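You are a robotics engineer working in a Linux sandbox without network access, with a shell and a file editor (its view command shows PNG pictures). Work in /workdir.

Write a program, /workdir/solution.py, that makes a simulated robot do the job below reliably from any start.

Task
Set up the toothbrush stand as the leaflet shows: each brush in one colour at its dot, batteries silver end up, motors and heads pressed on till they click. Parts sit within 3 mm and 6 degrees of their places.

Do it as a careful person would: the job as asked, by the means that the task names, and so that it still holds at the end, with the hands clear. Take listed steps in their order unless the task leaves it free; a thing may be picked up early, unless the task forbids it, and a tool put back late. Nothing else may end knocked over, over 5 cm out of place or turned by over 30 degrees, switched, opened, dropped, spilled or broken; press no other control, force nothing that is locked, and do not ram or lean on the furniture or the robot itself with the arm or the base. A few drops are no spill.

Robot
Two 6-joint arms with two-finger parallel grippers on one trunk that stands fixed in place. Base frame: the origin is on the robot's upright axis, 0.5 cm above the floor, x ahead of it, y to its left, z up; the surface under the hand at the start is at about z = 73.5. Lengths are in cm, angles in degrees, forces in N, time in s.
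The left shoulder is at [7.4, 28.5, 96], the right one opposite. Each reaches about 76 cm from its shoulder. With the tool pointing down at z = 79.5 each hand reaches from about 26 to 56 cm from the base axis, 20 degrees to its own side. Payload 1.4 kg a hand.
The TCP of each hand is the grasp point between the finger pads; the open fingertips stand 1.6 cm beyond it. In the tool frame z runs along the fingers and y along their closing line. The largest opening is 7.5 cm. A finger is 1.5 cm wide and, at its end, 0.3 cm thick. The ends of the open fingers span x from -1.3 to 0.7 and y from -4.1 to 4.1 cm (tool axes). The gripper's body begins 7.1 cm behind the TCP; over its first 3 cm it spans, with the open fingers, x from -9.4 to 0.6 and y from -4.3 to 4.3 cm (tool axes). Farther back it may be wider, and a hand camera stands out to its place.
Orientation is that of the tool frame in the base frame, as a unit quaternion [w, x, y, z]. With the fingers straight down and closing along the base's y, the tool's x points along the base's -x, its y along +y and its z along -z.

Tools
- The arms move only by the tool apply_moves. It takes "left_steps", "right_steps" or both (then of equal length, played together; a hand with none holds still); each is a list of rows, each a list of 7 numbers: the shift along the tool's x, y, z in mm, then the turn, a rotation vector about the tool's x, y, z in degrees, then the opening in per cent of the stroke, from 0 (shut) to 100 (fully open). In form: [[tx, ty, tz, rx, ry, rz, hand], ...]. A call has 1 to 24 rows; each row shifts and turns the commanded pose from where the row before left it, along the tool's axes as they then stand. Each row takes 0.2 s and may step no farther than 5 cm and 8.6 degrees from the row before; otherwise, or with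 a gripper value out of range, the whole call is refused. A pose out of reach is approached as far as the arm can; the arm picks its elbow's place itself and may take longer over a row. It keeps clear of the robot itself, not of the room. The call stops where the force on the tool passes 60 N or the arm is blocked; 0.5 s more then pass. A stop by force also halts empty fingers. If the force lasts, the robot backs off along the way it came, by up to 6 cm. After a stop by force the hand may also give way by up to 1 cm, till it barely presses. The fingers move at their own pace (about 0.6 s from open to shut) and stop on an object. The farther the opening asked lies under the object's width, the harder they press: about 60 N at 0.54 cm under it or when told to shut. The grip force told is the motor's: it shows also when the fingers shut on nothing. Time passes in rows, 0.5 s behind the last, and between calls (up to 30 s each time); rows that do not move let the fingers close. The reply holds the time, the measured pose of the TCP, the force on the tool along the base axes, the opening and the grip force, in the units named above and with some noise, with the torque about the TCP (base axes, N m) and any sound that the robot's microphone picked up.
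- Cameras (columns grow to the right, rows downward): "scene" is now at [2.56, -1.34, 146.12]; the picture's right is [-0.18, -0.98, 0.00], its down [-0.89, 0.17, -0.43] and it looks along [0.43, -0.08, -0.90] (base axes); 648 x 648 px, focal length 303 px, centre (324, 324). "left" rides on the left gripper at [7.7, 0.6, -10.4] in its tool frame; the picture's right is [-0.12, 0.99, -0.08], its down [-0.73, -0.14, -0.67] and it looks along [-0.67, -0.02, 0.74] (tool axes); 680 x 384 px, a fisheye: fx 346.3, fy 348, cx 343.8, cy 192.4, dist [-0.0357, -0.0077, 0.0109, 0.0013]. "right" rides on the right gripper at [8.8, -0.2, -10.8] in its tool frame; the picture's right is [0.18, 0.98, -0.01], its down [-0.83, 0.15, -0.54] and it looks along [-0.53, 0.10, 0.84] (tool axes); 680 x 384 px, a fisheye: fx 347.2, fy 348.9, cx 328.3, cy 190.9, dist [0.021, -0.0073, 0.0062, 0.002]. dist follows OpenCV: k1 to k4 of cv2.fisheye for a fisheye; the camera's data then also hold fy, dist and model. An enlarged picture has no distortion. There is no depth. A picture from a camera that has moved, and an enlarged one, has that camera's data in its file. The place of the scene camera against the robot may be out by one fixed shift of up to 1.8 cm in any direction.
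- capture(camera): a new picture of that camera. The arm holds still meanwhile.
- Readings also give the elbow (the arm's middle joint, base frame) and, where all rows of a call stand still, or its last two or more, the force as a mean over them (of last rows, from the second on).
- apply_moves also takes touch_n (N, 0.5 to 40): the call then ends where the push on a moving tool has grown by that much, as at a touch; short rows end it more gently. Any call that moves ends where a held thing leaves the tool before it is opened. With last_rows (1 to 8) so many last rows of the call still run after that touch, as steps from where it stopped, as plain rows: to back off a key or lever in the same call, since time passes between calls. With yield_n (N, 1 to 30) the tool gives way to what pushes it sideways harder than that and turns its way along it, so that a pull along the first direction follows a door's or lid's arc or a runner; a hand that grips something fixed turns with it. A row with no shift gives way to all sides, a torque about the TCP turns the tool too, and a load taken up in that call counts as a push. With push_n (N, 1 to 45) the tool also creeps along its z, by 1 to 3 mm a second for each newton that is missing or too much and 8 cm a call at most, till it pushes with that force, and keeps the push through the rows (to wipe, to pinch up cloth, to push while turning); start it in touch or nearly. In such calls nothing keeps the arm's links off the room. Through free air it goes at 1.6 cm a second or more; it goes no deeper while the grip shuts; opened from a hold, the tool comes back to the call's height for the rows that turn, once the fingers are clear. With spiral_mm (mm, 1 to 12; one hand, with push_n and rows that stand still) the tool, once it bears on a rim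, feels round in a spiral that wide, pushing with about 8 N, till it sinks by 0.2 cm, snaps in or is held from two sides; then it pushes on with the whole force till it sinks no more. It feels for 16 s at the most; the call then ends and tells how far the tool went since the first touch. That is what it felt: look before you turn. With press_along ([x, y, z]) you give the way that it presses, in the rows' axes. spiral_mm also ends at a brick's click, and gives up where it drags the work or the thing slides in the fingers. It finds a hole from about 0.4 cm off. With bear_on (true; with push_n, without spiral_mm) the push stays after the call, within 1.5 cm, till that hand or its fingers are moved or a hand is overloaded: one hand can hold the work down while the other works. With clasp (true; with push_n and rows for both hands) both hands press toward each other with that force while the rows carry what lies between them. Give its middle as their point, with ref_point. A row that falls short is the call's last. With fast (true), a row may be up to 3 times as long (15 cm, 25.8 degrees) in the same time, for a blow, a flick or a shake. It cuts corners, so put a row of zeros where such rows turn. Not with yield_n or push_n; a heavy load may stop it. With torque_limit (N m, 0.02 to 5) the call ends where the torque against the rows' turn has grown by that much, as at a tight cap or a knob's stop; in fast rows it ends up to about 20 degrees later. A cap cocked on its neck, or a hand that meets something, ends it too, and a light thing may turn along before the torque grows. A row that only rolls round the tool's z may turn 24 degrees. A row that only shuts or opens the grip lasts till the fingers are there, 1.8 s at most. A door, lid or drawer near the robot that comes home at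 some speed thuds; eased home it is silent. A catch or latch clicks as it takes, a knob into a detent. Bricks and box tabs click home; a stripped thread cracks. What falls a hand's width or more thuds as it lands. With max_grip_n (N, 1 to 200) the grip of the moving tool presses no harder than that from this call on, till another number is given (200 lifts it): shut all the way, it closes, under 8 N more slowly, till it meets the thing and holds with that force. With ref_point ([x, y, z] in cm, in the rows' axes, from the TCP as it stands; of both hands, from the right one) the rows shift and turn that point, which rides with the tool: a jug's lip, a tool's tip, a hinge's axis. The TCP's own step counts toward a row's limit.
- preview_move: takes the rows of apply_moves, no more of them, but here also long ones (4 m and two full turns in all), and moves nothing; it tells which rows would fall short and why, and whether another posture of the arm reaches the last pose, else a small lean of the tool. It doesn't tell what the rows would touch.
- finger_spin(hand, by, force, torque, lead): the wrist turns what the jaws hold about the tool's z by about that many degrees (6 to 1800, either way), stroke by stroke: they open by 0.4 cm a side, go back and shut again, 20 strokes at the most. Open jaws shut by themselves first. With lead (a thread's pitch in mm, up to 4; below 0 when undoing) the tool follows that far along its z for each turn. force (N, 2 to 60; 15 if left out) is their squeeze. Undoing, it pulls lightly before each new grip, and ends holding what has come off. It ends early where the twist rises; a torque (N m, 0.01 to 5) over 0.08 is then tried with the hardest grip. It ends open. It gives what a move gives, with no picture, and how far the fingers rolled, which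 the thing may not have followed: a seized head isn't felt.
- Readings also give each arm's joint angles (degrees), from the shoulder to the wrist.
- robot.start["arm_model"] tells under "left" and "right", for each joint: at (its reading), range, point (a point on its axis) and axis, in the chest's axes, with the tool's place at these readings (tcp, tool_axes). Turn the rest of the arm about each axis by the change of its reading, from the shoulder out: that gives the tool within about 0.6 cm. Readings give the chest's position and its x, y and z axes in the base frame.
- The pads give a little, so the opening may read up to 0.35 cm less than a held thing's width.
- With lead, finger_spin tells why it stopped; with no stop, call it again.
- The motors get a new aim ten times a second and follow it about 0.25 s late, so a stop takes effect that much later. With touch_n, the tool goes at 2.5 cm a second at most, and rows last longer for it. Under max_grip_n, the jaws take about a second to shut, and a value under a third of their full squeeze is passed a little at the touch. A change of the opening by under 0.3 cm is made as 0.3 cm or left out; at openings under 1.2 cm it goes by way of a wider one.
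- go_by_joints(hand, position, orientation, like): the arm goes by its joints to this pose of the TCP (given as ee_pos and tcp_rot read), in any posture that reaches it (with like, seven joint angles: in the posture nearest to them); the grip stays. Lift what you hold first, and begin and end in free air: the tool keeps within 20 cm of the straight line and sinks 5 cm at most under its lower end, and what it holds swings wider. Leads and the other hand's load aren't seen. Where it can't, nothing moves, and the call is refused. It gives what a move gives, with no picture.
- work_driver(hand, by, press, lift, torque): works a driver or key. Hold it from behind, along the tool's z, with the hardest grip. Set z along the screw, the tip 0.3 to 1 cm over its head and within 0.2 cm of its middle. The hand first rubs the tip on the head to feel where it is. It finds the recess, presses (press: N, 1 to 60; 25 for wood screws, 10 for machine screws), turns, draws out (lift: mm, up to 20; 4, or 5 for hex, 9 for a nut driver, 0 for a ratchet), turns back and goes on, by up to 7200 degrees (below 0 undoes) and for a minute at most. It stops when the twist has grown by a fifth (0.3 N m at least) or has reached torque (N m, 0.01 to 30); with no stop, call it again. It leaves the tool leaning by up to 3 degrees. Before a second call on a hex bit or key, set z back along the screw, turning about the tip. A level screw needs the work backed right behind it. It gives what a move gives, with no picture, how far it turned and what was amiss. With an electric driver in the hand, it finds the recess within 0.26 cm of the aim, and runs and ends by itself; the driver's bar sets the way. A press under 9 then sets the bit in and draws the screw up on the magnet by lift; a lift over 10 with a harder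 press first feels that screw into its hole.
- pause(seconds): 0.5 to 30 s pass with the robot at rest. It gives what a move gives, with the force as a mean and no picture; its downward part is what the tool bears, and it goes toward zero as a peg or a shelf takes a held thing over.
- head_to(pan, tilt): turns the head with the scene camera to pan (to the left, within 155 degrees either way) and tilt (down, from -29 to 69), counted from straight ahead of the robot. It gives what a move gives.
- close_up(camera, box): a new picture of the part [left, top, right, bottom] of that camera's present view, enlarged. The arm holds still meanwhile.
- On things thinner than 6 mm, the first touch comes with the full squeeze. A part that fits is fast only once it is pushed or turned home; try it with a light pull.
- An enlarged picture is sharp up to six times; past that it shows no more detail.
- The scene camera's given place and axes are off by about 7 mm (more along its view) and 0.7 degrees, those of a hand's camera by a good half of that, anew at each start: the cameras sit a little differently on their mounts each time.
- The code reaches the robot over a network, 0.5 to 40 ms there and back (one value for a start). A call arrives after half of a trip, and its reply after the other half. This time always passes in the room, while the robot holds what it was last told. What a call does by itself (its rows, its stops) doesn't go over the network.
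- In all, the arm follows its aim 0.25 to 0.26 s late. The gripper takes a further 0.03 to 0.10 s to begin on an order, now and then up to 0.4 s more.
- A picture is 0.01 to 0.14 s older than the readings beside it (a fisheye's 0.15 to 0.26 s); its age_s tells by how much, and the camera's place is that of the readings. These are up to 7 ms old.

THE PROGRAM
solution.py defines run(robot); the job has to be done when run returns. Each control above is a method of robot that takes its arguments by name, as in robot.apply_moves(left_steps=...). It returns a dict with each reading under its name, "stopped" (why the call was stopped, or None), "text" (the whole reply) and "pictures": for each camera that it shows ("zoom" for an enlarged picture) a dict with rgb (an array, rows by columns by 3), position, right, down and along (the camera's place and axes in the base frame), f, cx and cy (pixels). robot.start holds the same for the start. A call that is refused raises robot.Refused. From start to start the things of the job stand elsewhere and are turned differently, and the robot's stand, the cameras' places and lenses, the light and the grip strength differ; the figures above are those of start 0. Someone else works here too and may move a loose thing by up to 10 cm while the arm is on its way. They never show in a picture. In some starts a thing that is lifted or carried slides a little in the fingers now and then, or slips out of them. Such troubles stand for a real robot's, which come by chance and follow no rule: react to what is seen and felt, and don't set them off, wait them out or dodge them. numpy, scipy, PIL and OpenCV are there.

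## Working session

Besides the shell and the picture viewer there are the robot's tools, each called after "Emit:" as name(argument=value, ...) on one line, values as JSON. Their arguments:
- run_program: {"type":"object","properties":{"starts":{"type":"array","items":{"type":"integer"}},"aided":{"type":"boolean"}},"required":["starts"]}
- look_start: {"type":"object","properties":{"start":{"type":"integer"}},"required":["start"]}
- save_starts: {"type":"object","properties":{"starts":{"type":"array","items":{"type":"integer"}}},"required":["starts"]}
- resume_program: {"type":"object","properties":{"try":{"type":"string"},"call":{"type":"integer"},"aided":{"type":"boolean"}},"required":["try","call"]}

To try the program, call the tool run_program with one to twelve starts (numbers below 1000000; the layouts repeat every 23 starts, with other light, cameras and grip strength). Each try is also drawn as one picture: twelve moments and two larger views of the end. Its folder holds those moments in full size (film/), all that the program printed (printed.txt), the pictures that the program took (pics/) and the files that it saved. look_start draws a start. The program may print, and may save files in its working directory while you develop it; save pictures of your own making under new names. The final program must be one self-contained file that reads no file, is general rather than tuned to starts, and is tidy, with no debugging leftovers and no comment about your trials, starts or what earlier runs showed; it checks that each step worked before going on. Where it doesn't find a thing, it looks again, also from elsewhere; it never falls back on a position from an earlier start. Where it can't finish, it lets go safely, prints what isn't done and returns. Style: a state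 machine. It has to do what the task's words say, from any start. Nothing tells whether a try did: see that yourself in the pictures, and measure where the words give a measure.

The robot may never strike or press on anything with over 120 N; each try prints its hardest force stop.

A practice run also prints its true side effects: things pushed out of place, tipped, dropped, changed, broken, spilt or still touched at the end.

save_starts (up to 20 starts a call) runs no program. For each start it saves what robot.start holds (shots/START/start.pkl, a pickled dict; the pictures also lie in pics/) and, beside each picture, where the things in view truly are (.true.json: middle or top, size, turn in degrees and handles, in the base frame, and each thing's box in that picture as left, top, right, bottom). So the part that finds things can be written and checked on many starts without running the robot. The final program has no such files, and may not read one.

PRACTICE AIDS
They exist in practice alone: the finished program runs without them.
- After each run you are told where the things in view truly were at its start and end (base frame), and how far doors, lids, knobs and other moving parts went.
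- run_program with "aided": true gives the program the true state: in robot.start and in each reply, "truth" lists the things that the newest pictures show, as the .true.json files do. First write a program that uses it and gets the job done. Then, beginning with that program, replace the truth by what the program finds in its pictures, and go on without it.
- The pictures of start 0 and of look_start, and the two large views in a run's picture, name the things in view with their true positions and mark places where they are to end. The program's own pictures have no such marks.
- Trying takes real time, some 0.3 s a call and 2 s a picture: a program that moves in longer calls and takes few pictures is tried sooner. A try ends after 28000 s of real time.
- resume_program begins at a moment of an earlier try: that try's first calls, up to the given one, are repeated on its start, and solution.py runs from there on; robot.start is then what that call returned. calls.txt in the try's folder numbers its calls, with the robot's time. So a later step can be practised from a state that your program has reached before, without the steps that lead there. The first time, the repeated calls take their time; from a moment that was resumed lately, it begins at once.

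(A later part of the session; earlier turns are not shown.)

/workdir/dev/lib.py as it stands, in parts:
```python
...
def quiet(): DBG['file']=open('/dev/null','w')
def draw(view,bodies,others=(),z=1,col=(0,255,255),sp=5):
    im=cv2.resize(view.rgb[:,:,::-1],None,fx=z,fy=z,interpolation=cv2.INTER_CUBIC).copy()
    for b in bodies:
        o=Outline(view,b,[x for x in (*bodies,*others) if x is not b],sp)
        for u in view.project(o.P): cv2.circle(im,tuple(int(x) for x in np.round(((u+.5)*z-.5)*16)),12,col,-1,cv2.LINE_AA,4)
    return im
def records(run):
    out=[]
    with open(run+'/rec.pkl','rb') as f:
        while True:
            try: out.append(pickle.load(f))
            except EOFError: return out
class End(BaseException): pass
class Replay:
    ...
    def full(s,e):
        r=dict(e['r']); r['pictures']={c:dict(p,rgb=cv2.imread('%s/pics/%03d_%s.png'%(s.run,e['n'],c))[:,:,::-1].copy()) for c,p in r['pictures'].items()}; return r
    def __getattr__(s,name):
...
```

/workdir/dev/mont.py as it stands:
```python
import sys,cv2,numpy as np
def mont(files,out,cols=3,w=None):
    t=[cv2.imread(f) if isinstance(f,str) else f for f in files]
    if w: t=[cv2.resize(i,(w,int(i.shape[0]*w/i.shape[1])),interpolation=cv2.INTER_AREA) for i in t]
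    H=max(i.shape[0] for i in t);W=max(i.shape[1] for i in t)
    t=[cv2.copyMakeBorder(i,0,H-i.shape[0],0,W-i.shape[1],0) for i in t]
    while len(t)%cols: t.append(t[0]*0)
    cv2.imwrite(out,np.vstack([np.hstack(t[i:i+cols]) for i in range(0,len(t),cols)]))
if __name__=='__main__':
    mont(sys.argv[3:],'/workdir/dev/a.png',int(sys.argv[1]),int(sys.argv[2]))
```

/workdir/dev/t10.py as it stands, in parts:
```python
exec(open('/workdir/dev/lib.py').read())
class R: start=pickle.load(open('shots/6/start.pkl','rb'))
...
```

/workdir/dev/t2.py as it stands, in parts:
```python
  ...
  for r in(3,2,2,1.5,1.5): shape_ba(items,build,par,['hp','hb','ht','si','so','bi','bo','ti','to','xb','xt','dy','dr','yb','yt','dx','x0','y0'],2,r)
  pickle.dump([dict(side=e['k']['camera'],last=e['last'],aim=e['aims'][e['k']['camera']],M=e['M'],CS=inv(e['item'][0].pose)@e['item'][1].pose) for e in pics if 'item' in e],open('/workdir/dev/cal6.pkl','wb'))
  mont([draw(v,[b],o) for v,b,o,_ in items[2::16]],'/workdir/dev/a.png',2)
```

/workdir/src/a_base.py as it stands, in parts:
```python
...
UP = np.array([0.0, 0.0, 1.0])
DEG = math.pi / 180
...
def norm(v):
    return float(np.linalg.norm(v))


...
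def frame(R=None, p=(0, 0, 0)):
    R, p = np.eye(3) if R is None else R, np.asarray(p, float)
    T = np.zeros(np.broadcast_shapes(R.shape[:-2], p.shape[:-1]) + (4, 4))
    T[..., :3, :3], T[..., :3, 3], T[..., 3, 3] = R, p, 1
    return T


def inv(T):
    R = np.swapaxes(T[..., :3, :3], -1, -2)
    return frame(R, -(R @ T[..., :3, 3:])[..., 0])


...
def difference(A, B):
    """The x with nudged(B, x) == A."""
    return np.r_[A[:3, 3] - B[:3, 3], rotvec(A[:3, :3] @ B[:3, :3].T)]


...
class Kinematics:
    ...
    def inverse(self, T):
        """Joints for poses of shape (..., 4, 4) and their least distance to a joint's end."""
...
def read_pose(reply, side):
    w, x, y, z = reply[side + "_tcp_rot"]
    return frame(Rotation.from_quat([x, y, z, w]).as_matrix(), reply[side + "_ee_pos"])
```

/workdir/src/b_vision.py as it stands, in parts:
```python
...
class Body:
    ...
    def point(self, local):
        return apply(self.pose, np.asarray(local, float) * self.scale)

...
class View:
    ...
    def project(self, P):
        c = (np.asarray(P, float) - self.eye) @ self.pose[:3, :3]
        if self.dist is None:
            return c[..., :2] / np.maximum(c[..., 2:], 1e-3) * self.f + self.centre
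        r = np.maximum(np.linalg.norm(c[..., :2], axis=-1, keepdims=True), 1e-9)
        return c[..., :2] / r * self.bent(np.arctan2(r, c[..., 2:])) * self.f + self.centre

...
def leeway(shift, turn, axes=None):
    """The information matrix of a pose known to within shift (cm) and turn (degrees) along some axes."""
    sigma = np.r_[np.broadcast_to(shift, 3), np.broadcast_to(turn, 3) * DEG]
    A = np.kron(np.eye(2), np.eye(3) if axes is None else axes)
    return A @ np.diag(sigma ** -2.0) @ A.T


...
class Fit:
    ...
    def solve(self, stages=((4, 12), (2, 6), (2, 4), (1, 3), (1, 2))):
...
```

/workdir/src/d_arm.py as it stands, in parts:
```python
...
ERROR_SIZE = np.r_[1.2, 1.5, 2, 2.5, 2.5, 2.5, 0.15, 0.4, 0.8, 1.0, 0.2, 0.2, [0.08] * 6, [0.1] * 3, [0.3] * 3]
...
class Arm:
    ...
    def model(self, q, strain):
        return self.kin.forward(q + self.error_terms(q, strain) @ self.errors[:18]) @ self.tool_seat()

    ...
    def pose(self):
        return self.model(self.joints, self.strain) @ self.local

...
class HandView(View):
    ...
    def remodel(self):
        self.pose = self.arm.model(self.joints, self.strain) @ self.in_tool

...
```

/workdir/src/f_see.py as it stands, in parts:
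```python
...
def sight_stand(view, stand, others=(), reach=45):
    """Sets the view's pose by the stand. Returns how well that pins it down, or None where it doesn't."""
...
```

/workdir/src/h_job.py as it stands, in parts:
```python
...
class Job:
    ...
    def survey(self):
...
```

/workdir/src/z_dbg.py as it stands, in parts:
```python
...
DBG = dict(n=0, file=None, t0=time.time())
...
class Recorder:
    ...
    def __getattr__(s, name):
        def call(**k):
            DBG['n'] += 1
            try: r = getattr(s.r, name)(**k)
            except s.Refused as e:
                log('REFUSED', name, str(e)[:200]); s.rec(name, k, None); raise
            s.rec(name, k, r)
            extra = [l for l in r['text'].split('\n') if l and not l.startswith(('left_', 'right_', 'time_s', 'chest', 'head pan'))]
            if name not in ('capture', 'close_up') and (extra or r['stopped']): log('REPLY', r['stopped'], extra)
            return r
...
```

View /workdir/dev/a.png

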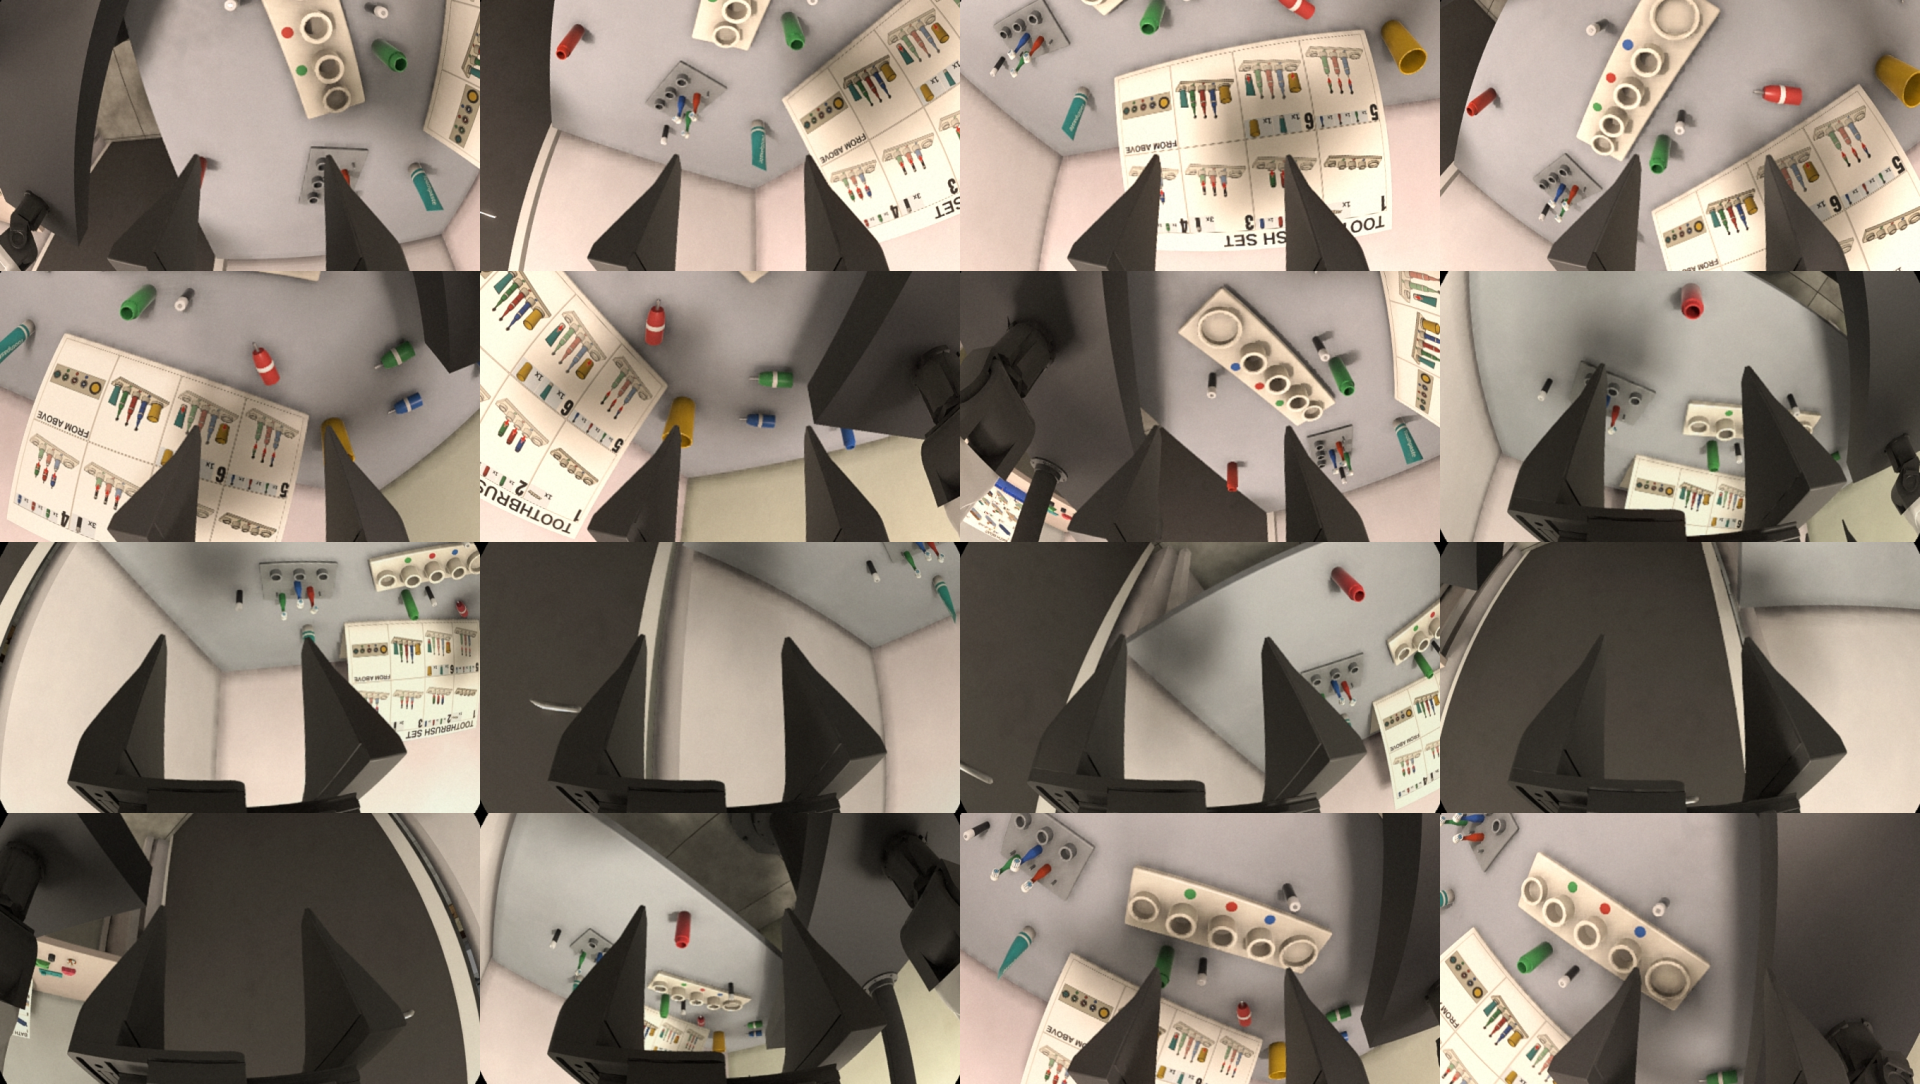

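```bash
cd /workdir && sed -i "s/'chest', 'head pan'))\]/'chest', 'head pan')) and 'joints allow' not in l]/" src/z_dbg.py && cat > dev/t11.py <<'EOF'
exec(open('/workdir/dev/lib.py').read())
import types
quiet()
R=Recorder(Replay('runs/010_start6')); J=Job(R); t=time.time(); J.survey(); print('cpu',time.time()-t)
DBG['file']=sys.stdout
C=J.calibration
def resid(C):
    for arm,q,strain,mount,seen,W in C.sightings:
        m=difference(C.stand.pose@frame(seen[:3,:3],seen[:3,3]*C.stand.scale),arm.model(q,strain)@arm.mount_fix@mount)
        print(arm.side,q/DEG,'d %.0f'%norm(seen[:3,3]),m/np.repeat([1,DEG],3),'%.1f'%(m@W@m))
resid(C)
D=pickle.load(open('/workdir/dev/cal6.pkl','rb')); old=list(C.sightings); new=[]
for d in D:
    arm=J.arms[d['side']=='right']; q=arm.kin.inverse(read_pose(d['last'],arm.side))[0]; seen=inv(d['CS']); seen[:3,3]/=1.03
    new.append((arm,q,arm.kin.inverse(d['aim'])[0]-q,inv(d['M']),seen,leeway(.1,.3)))
for name,S in(('old',old),('60',new),('both',old+new)):
  for sd in(.1,1):
    ERROR_SIZE[18:21]=sd; C.sightings=S; print(name,sd); C.solve(); print(J.arms[0].errors[6:],J.arms[1].errors[6:],sep='\n')
EOF
python3 dev/t11.py
```

```text
[ WARN:0@0.441] global loadsave.cpp:275 findDecoder imread_('runs/010_start6/pics/005_scene.png'): can't open/read file: check file path/integrity
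Traceback (most recent call last):
  File "/workdir/dev/t11.py", line 4, in <module>
    R=Recorder(Replay('runs/010_start6')); J=Job(R); t=time.time(); J.survey(); print('cpu',time.time()-t)
                                                                    ~~~~~~~~^^
  File "/workdir/src/h_job.py", line 26, in survey
    scene = View(self.robot.capture(camera="scene")["pictures"]["scene"])
                 ~~~~~~~~~~~~~~~~~~^^^^^^^^^^^^^^^^
  File "/workdir/src/z_dbg.py", line 29, in call
    try: r = getattr(s.r, name)(**k)
             ~~~~~~~~~~~~~~~~~~^^^^^
  File "<string>", line 31, in call
  File "<string>", line 25, in full
TypeError: 'NoneType' object is not subscriptable
```

```bash
cd /workdir && ls runs/010_start6/pics/*.png | xargs -n1 basename | tr '\n' ' '; head -12 runs/010_start6/calls.txt | cut -c1-150; tail -2 runs/010_start6/calls.txt | cut -c1-150
```

```text
000_left.png 000_right.png 000_scene.png 006_scene.png 008_left.png 011_left.png 013_left.png 016_left.png 018_left.png 021_left.png 025_left.png 028_right.png 030_right.png 033_right.png 035_right.png 038_right.png 040_right.png 044_right.png 048_left.png 050_left.png 053_left.png 057_left.png 059_left.png 062_left.png 067_right.png 070_right.png 072_right.png 075_right.png 077_right.png 080_right.png 1 4.0 s apply_moves
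2 4.7 s go_by_joints
3 8.7 s apply_moves
4 9.4 s go_by_joints
5 9.4 s capture
6 12.4 s apply_moves
7 12.4 s capture
8 15.4 s apply_moves
9 15.4 s capture
10 18.4 s apply_moves
11 18.4 s capture
12 21.2 s apply_moves
63 121.0 s capture
64 123.9 s apply_moves
```

```bash
cd /workdir && python3 - <<'EOF'
s=open('dev/lib.py').read()
s=s.replace("""            except EOFError: return out
""","""            except EOFError: break
    fs=sorted((f for f in glob.glob(run+'/pics/*.png') if not os.path.basename(f).startswith('000_')),key=lambda f:int(os.path.basename(f).split('_')[0]))
    es=[e for e in out[1:] if e['r'] and e['r']['pictures']]
    for e,f in zip(es,fs[len(fs)-len(es):]): e['file']=f
    return out
""").replace("cv2.imread('%s/pics/%03d_%s.png'%(s.run,e['n'],c))","cv2.imread(e.get('file') or '%s/pics/000_%s.png'%(s.run,c))")
open('dev/lib.py','w').write(s)
EOF
python3 dev/t11.py
```

```text
cpu 6.90702486038208
left [-33.96  14.62  90.3   68.68   1.99  21.08] d 43 [-0.26 -0.23  0.02  0.28 -0.48  0.31] 2.5
left [-21.76   0.37  96.34  56.49  -2.8   -6.11] d 45 [-0.46 -0.22 -0.03  0.08 -0.59 -0.09] 5.6
left [ -0.2    4.97 101.76  68.49  -0.04  -0.3 ] d 50 [-0.57 -0.18  0.55  0.12 -0.18  0.26] 9.6
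right [ 34.03  14.87  90.2   68.69  -2.   -20.88] d 42 [-0.27  0.22  0.02 -0.13 -0.37 -0.29] 2.0
right [21.71  0.47 95.85 56.94  2.87  6.14] d 44 [-0.42  0.3   0.09 -0.29 -0.57 -0.11] 3.5
right [ -0.07   4.56 102.07  68.66  -0.13   0.3 ] d 52 [-1.89  0.63  3.   -2.2   0.37 -1.98] 66.4
right [ -5.51 -16.23 117.26  75.39 -14.96 -85.34] d 60 [-1.14 -2.77  2.06  0.26  0.28 -0.06] 62.8
left [ -47.48   12.8    86.45   80.27    3.21 -105.68] d 45 [-0.39 -0.11 -0.38  0.02 -0.77  0.  ] 2.4
left [-80.22  26.18  71.51  84.05 -26.92 -94.08] d 51 [ 0.31 -0.17 -0.28  0.29 -0.12  0.2 ] 3.0
left [-72.68 -22.46 127.4   72.44 -26.83 -85.81] d 51 [ 0.15 -0.23 -0.09  0.38 -0.05  0.29] 2.9
left [-25.7  -42.37 137.77  63.99  26.02  47.13] d 53 [-1.07 -0.3   1.24  1.07  0.25  1.08] 9.3
left [  5.17 -19.08 126.65  76.54  33.46  97.74] d 55 [-1.72  0.94  3.82  2.15  1.17  1.49] 83.3
left [-46.92  39.25  57.52  76.85 -16.01 105.72] d 38 [-0.96 -0.44  0.04  0.58 -1.93 -0.03] 13.6
right [ 35.82   5.2   98.18  69.34 -19.03 111.53] d 44 [-0.41  0.5  -0.06 -0.55 -0.68 -0.41] 2.0
right [ 74.87 -17.41 126.79  72.49  30.01  89.41] d 50 [ 0.56  0.14  0.61 -0.47  0.86 -0.16] 4.8
right [61.59 30.19 65.25 79.98 19.41 74.96] d 43 [ 0.14  0.04  0.02 -0.13  0.33  0.14] 1.5
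right [ 47.82 -15.52 131.79  36.11   8.85  14.43] d 43 [-0.15  0.1   0.04 -0.18 -0.08 -0.12] 0.5
right [64.33  4.32 88.43 78.27  0.57  3.42] d 51 [-0.25  0.09 -0.24 -0.21 -0.39 -0.25] 1.5
right [   9.79   15.08   94.01   78.72  -19.43 -112.39] d 43 [-0.46  0.12 -0.27  0.21 -1.21 -0.05] 5.6
old 0.1
[64] calibration 19 [45.18  0.9  73.19] -88.79 1.010 sd [0.19 0.21 0.38 0.28 0.34] [-0.1  -0.17 -0.21  0.35 -3.43 -1.29] [ 0.36  0.12 -0.31 -0.82 -0.06  1.7 ]
[ 0.04  0.11  0.07  0.46 -0.03  0.03 -0.16 -0.11 -0.05 -0.12 -0.07 -0.1   0.04 -0.05 -0.02 -0.1  -0.02  0.01]
[ 0.    0.07  0.24  0.59  0.14  0.11 -0.19 -0.11 -0.1  -0.06 -0.12 -0.08  0.02  0.02  0.02  0.29  0.13  0.01]
old 1
[64] calibration 19 [45.18  0.92 73.02] -88.74 1.010 sd [0.2  0.23 0.45 0.29 0.44] [-0.04 -0.14  0.13 -0.23 -3.41 -1.25] [ 0.37  0.11 -0.46 -0.65 -0.05  1.65]
[ 0.04  0.16  0.03  0.36 -0.05  0.02 -0.16 -0.1  -0.05 -0.11 -0.07 -0.1   0.05 -0.11 -0.15 -0.14 -0.03 -0.03]
[ 0.    0.07  0.4   0.78  0.14  0.15 -0.19 -0.11 -0.1  -0.07 -0.12 -0.07  0.07  0.04  0.28  0.3   0.07  0.03]
60 0.1
[64] calibration 60 [45.7   0.88 72.4 ] -88.96 1.023 sd [0.09 0.08 0.25 0.16 0.31] [-0.13  1.45 -2.31 -1.12 -3.9  -0.84] [ 0.07  1.03 -1.53 -1.92  0.04  1.52]
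[-0.08  0.54  0.64  0.28  0.19 -0.02 -0.21 -0.11 -0.02 -0.06 -0.09 -0.11  0.18  0.04  0.17 -0.09  0.12 -0.07]
[-0.02  0.31  0.46  1.21  0.12  0.14 -0.17 -0.14 -0.05 -0.06 -0.1  -0.09  0.15  0.04  0.07  0.45 -0.03 -0.01]
60 1
[64] calibration 60 [45.8   0.87 72.07] -88.96 1.019 sd [0.1  0.08 0.26 0.15 0.5 ] [-0.05  1.75 -2.38 -1.23 -3.87 -0.8 ] [-0.03  1.43 -1.58 -2.06  0.04  1.4 ]
[-0.09  0.53  0.73  0.47  0.19  0.01 -0.19 -0.11 -0.01 -0.06 -0.08 -0.1   0.16  0.03  0.54 -0.13  0.14 -0.04]
[-0.03  0.29  0.51  1.3   0.13  0.15 -0.17 -0.13 -0.05 -0.06 -0.1  -0.1   0.11  0.07  0.37  0.44 -0.02  0.02]
both 0.1
[64] calibration 79 [45.49  0.86 73.1 ] -89.04 1.012 sd [0.06 0.07 0.17 0.12 0.18] [-0.28  0.34 -0.91 -0.29 -3.83 -0.95] [ 0.19  0.33 -0.77 -1.24  0.03  1.74]
[-0.03  0.23  0.43  0.22  0.15 -0.01 -0.24 -0.1  -0.06 -0.06 -0.09 -0.1   0.04  0.04  0.22 -0.08  0.04 -0.07]
[-0.01  0.15  0.53  0.72  0.16  0.14 -0.2  -0.11 -0.06 -0.04 -0.12 -0.08  0.04  0.06  0.14  0.43 -0.04 -0.01]
both 1
[64] calibration 79 [45.56  0.84 72.74] -89.06 1.009 sd [0.06 0.07 0.18 0.12 0.2 ] [-0.25  0.53 -1.12 -0.43 -3.78 -0.94] [ 0.11  0.49 -0.94 -1.36  0.01  1.64]
[-0.03  0.27  0.59  0.36  0.16  0.04 -0.22 -0.1  -0.06 -0.06 -0.08 -0.09  0.01  0.03  0.61 -0.13  0.04 -0.04]
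[-0.02  0.19  0.67  0.92  0.18  0.18 -0.2  -0.11 -0.06 -0.04 -0.12 -0.09  0.    0.08  0.51  0.44 -0.04  0.03]
```

```bash
cd /workdir && cat > dev/t11.py <<'EOF'
exec(open('/workdir/dev/lib.py').read())
quiet()
R=Recorder(Replay('runs/010_start6')); J=Job(R); J.survey()
ims=[]
for i in(10,18,19,1):
    v=J.views[i]
    for k in(0,1):
        v.remodel()
        if k: sight_stand(v,J.stand,reach=10)
        im=draw(v,[J.stand],v.screens,z=3,sp=3); c=(v.project(J.stand.point(2*UP))*3).astype(int)
        im=cv2.copyMakeBorder(im,400,400,470,470,0); 
        if k: ims.append(im[c[1]+100:c[1]+700,c[0]:c[0]+940])
mont(ims,'dev/a.png',2)
EOF
python3 dev/t11.py
```

```text
(no output)
```

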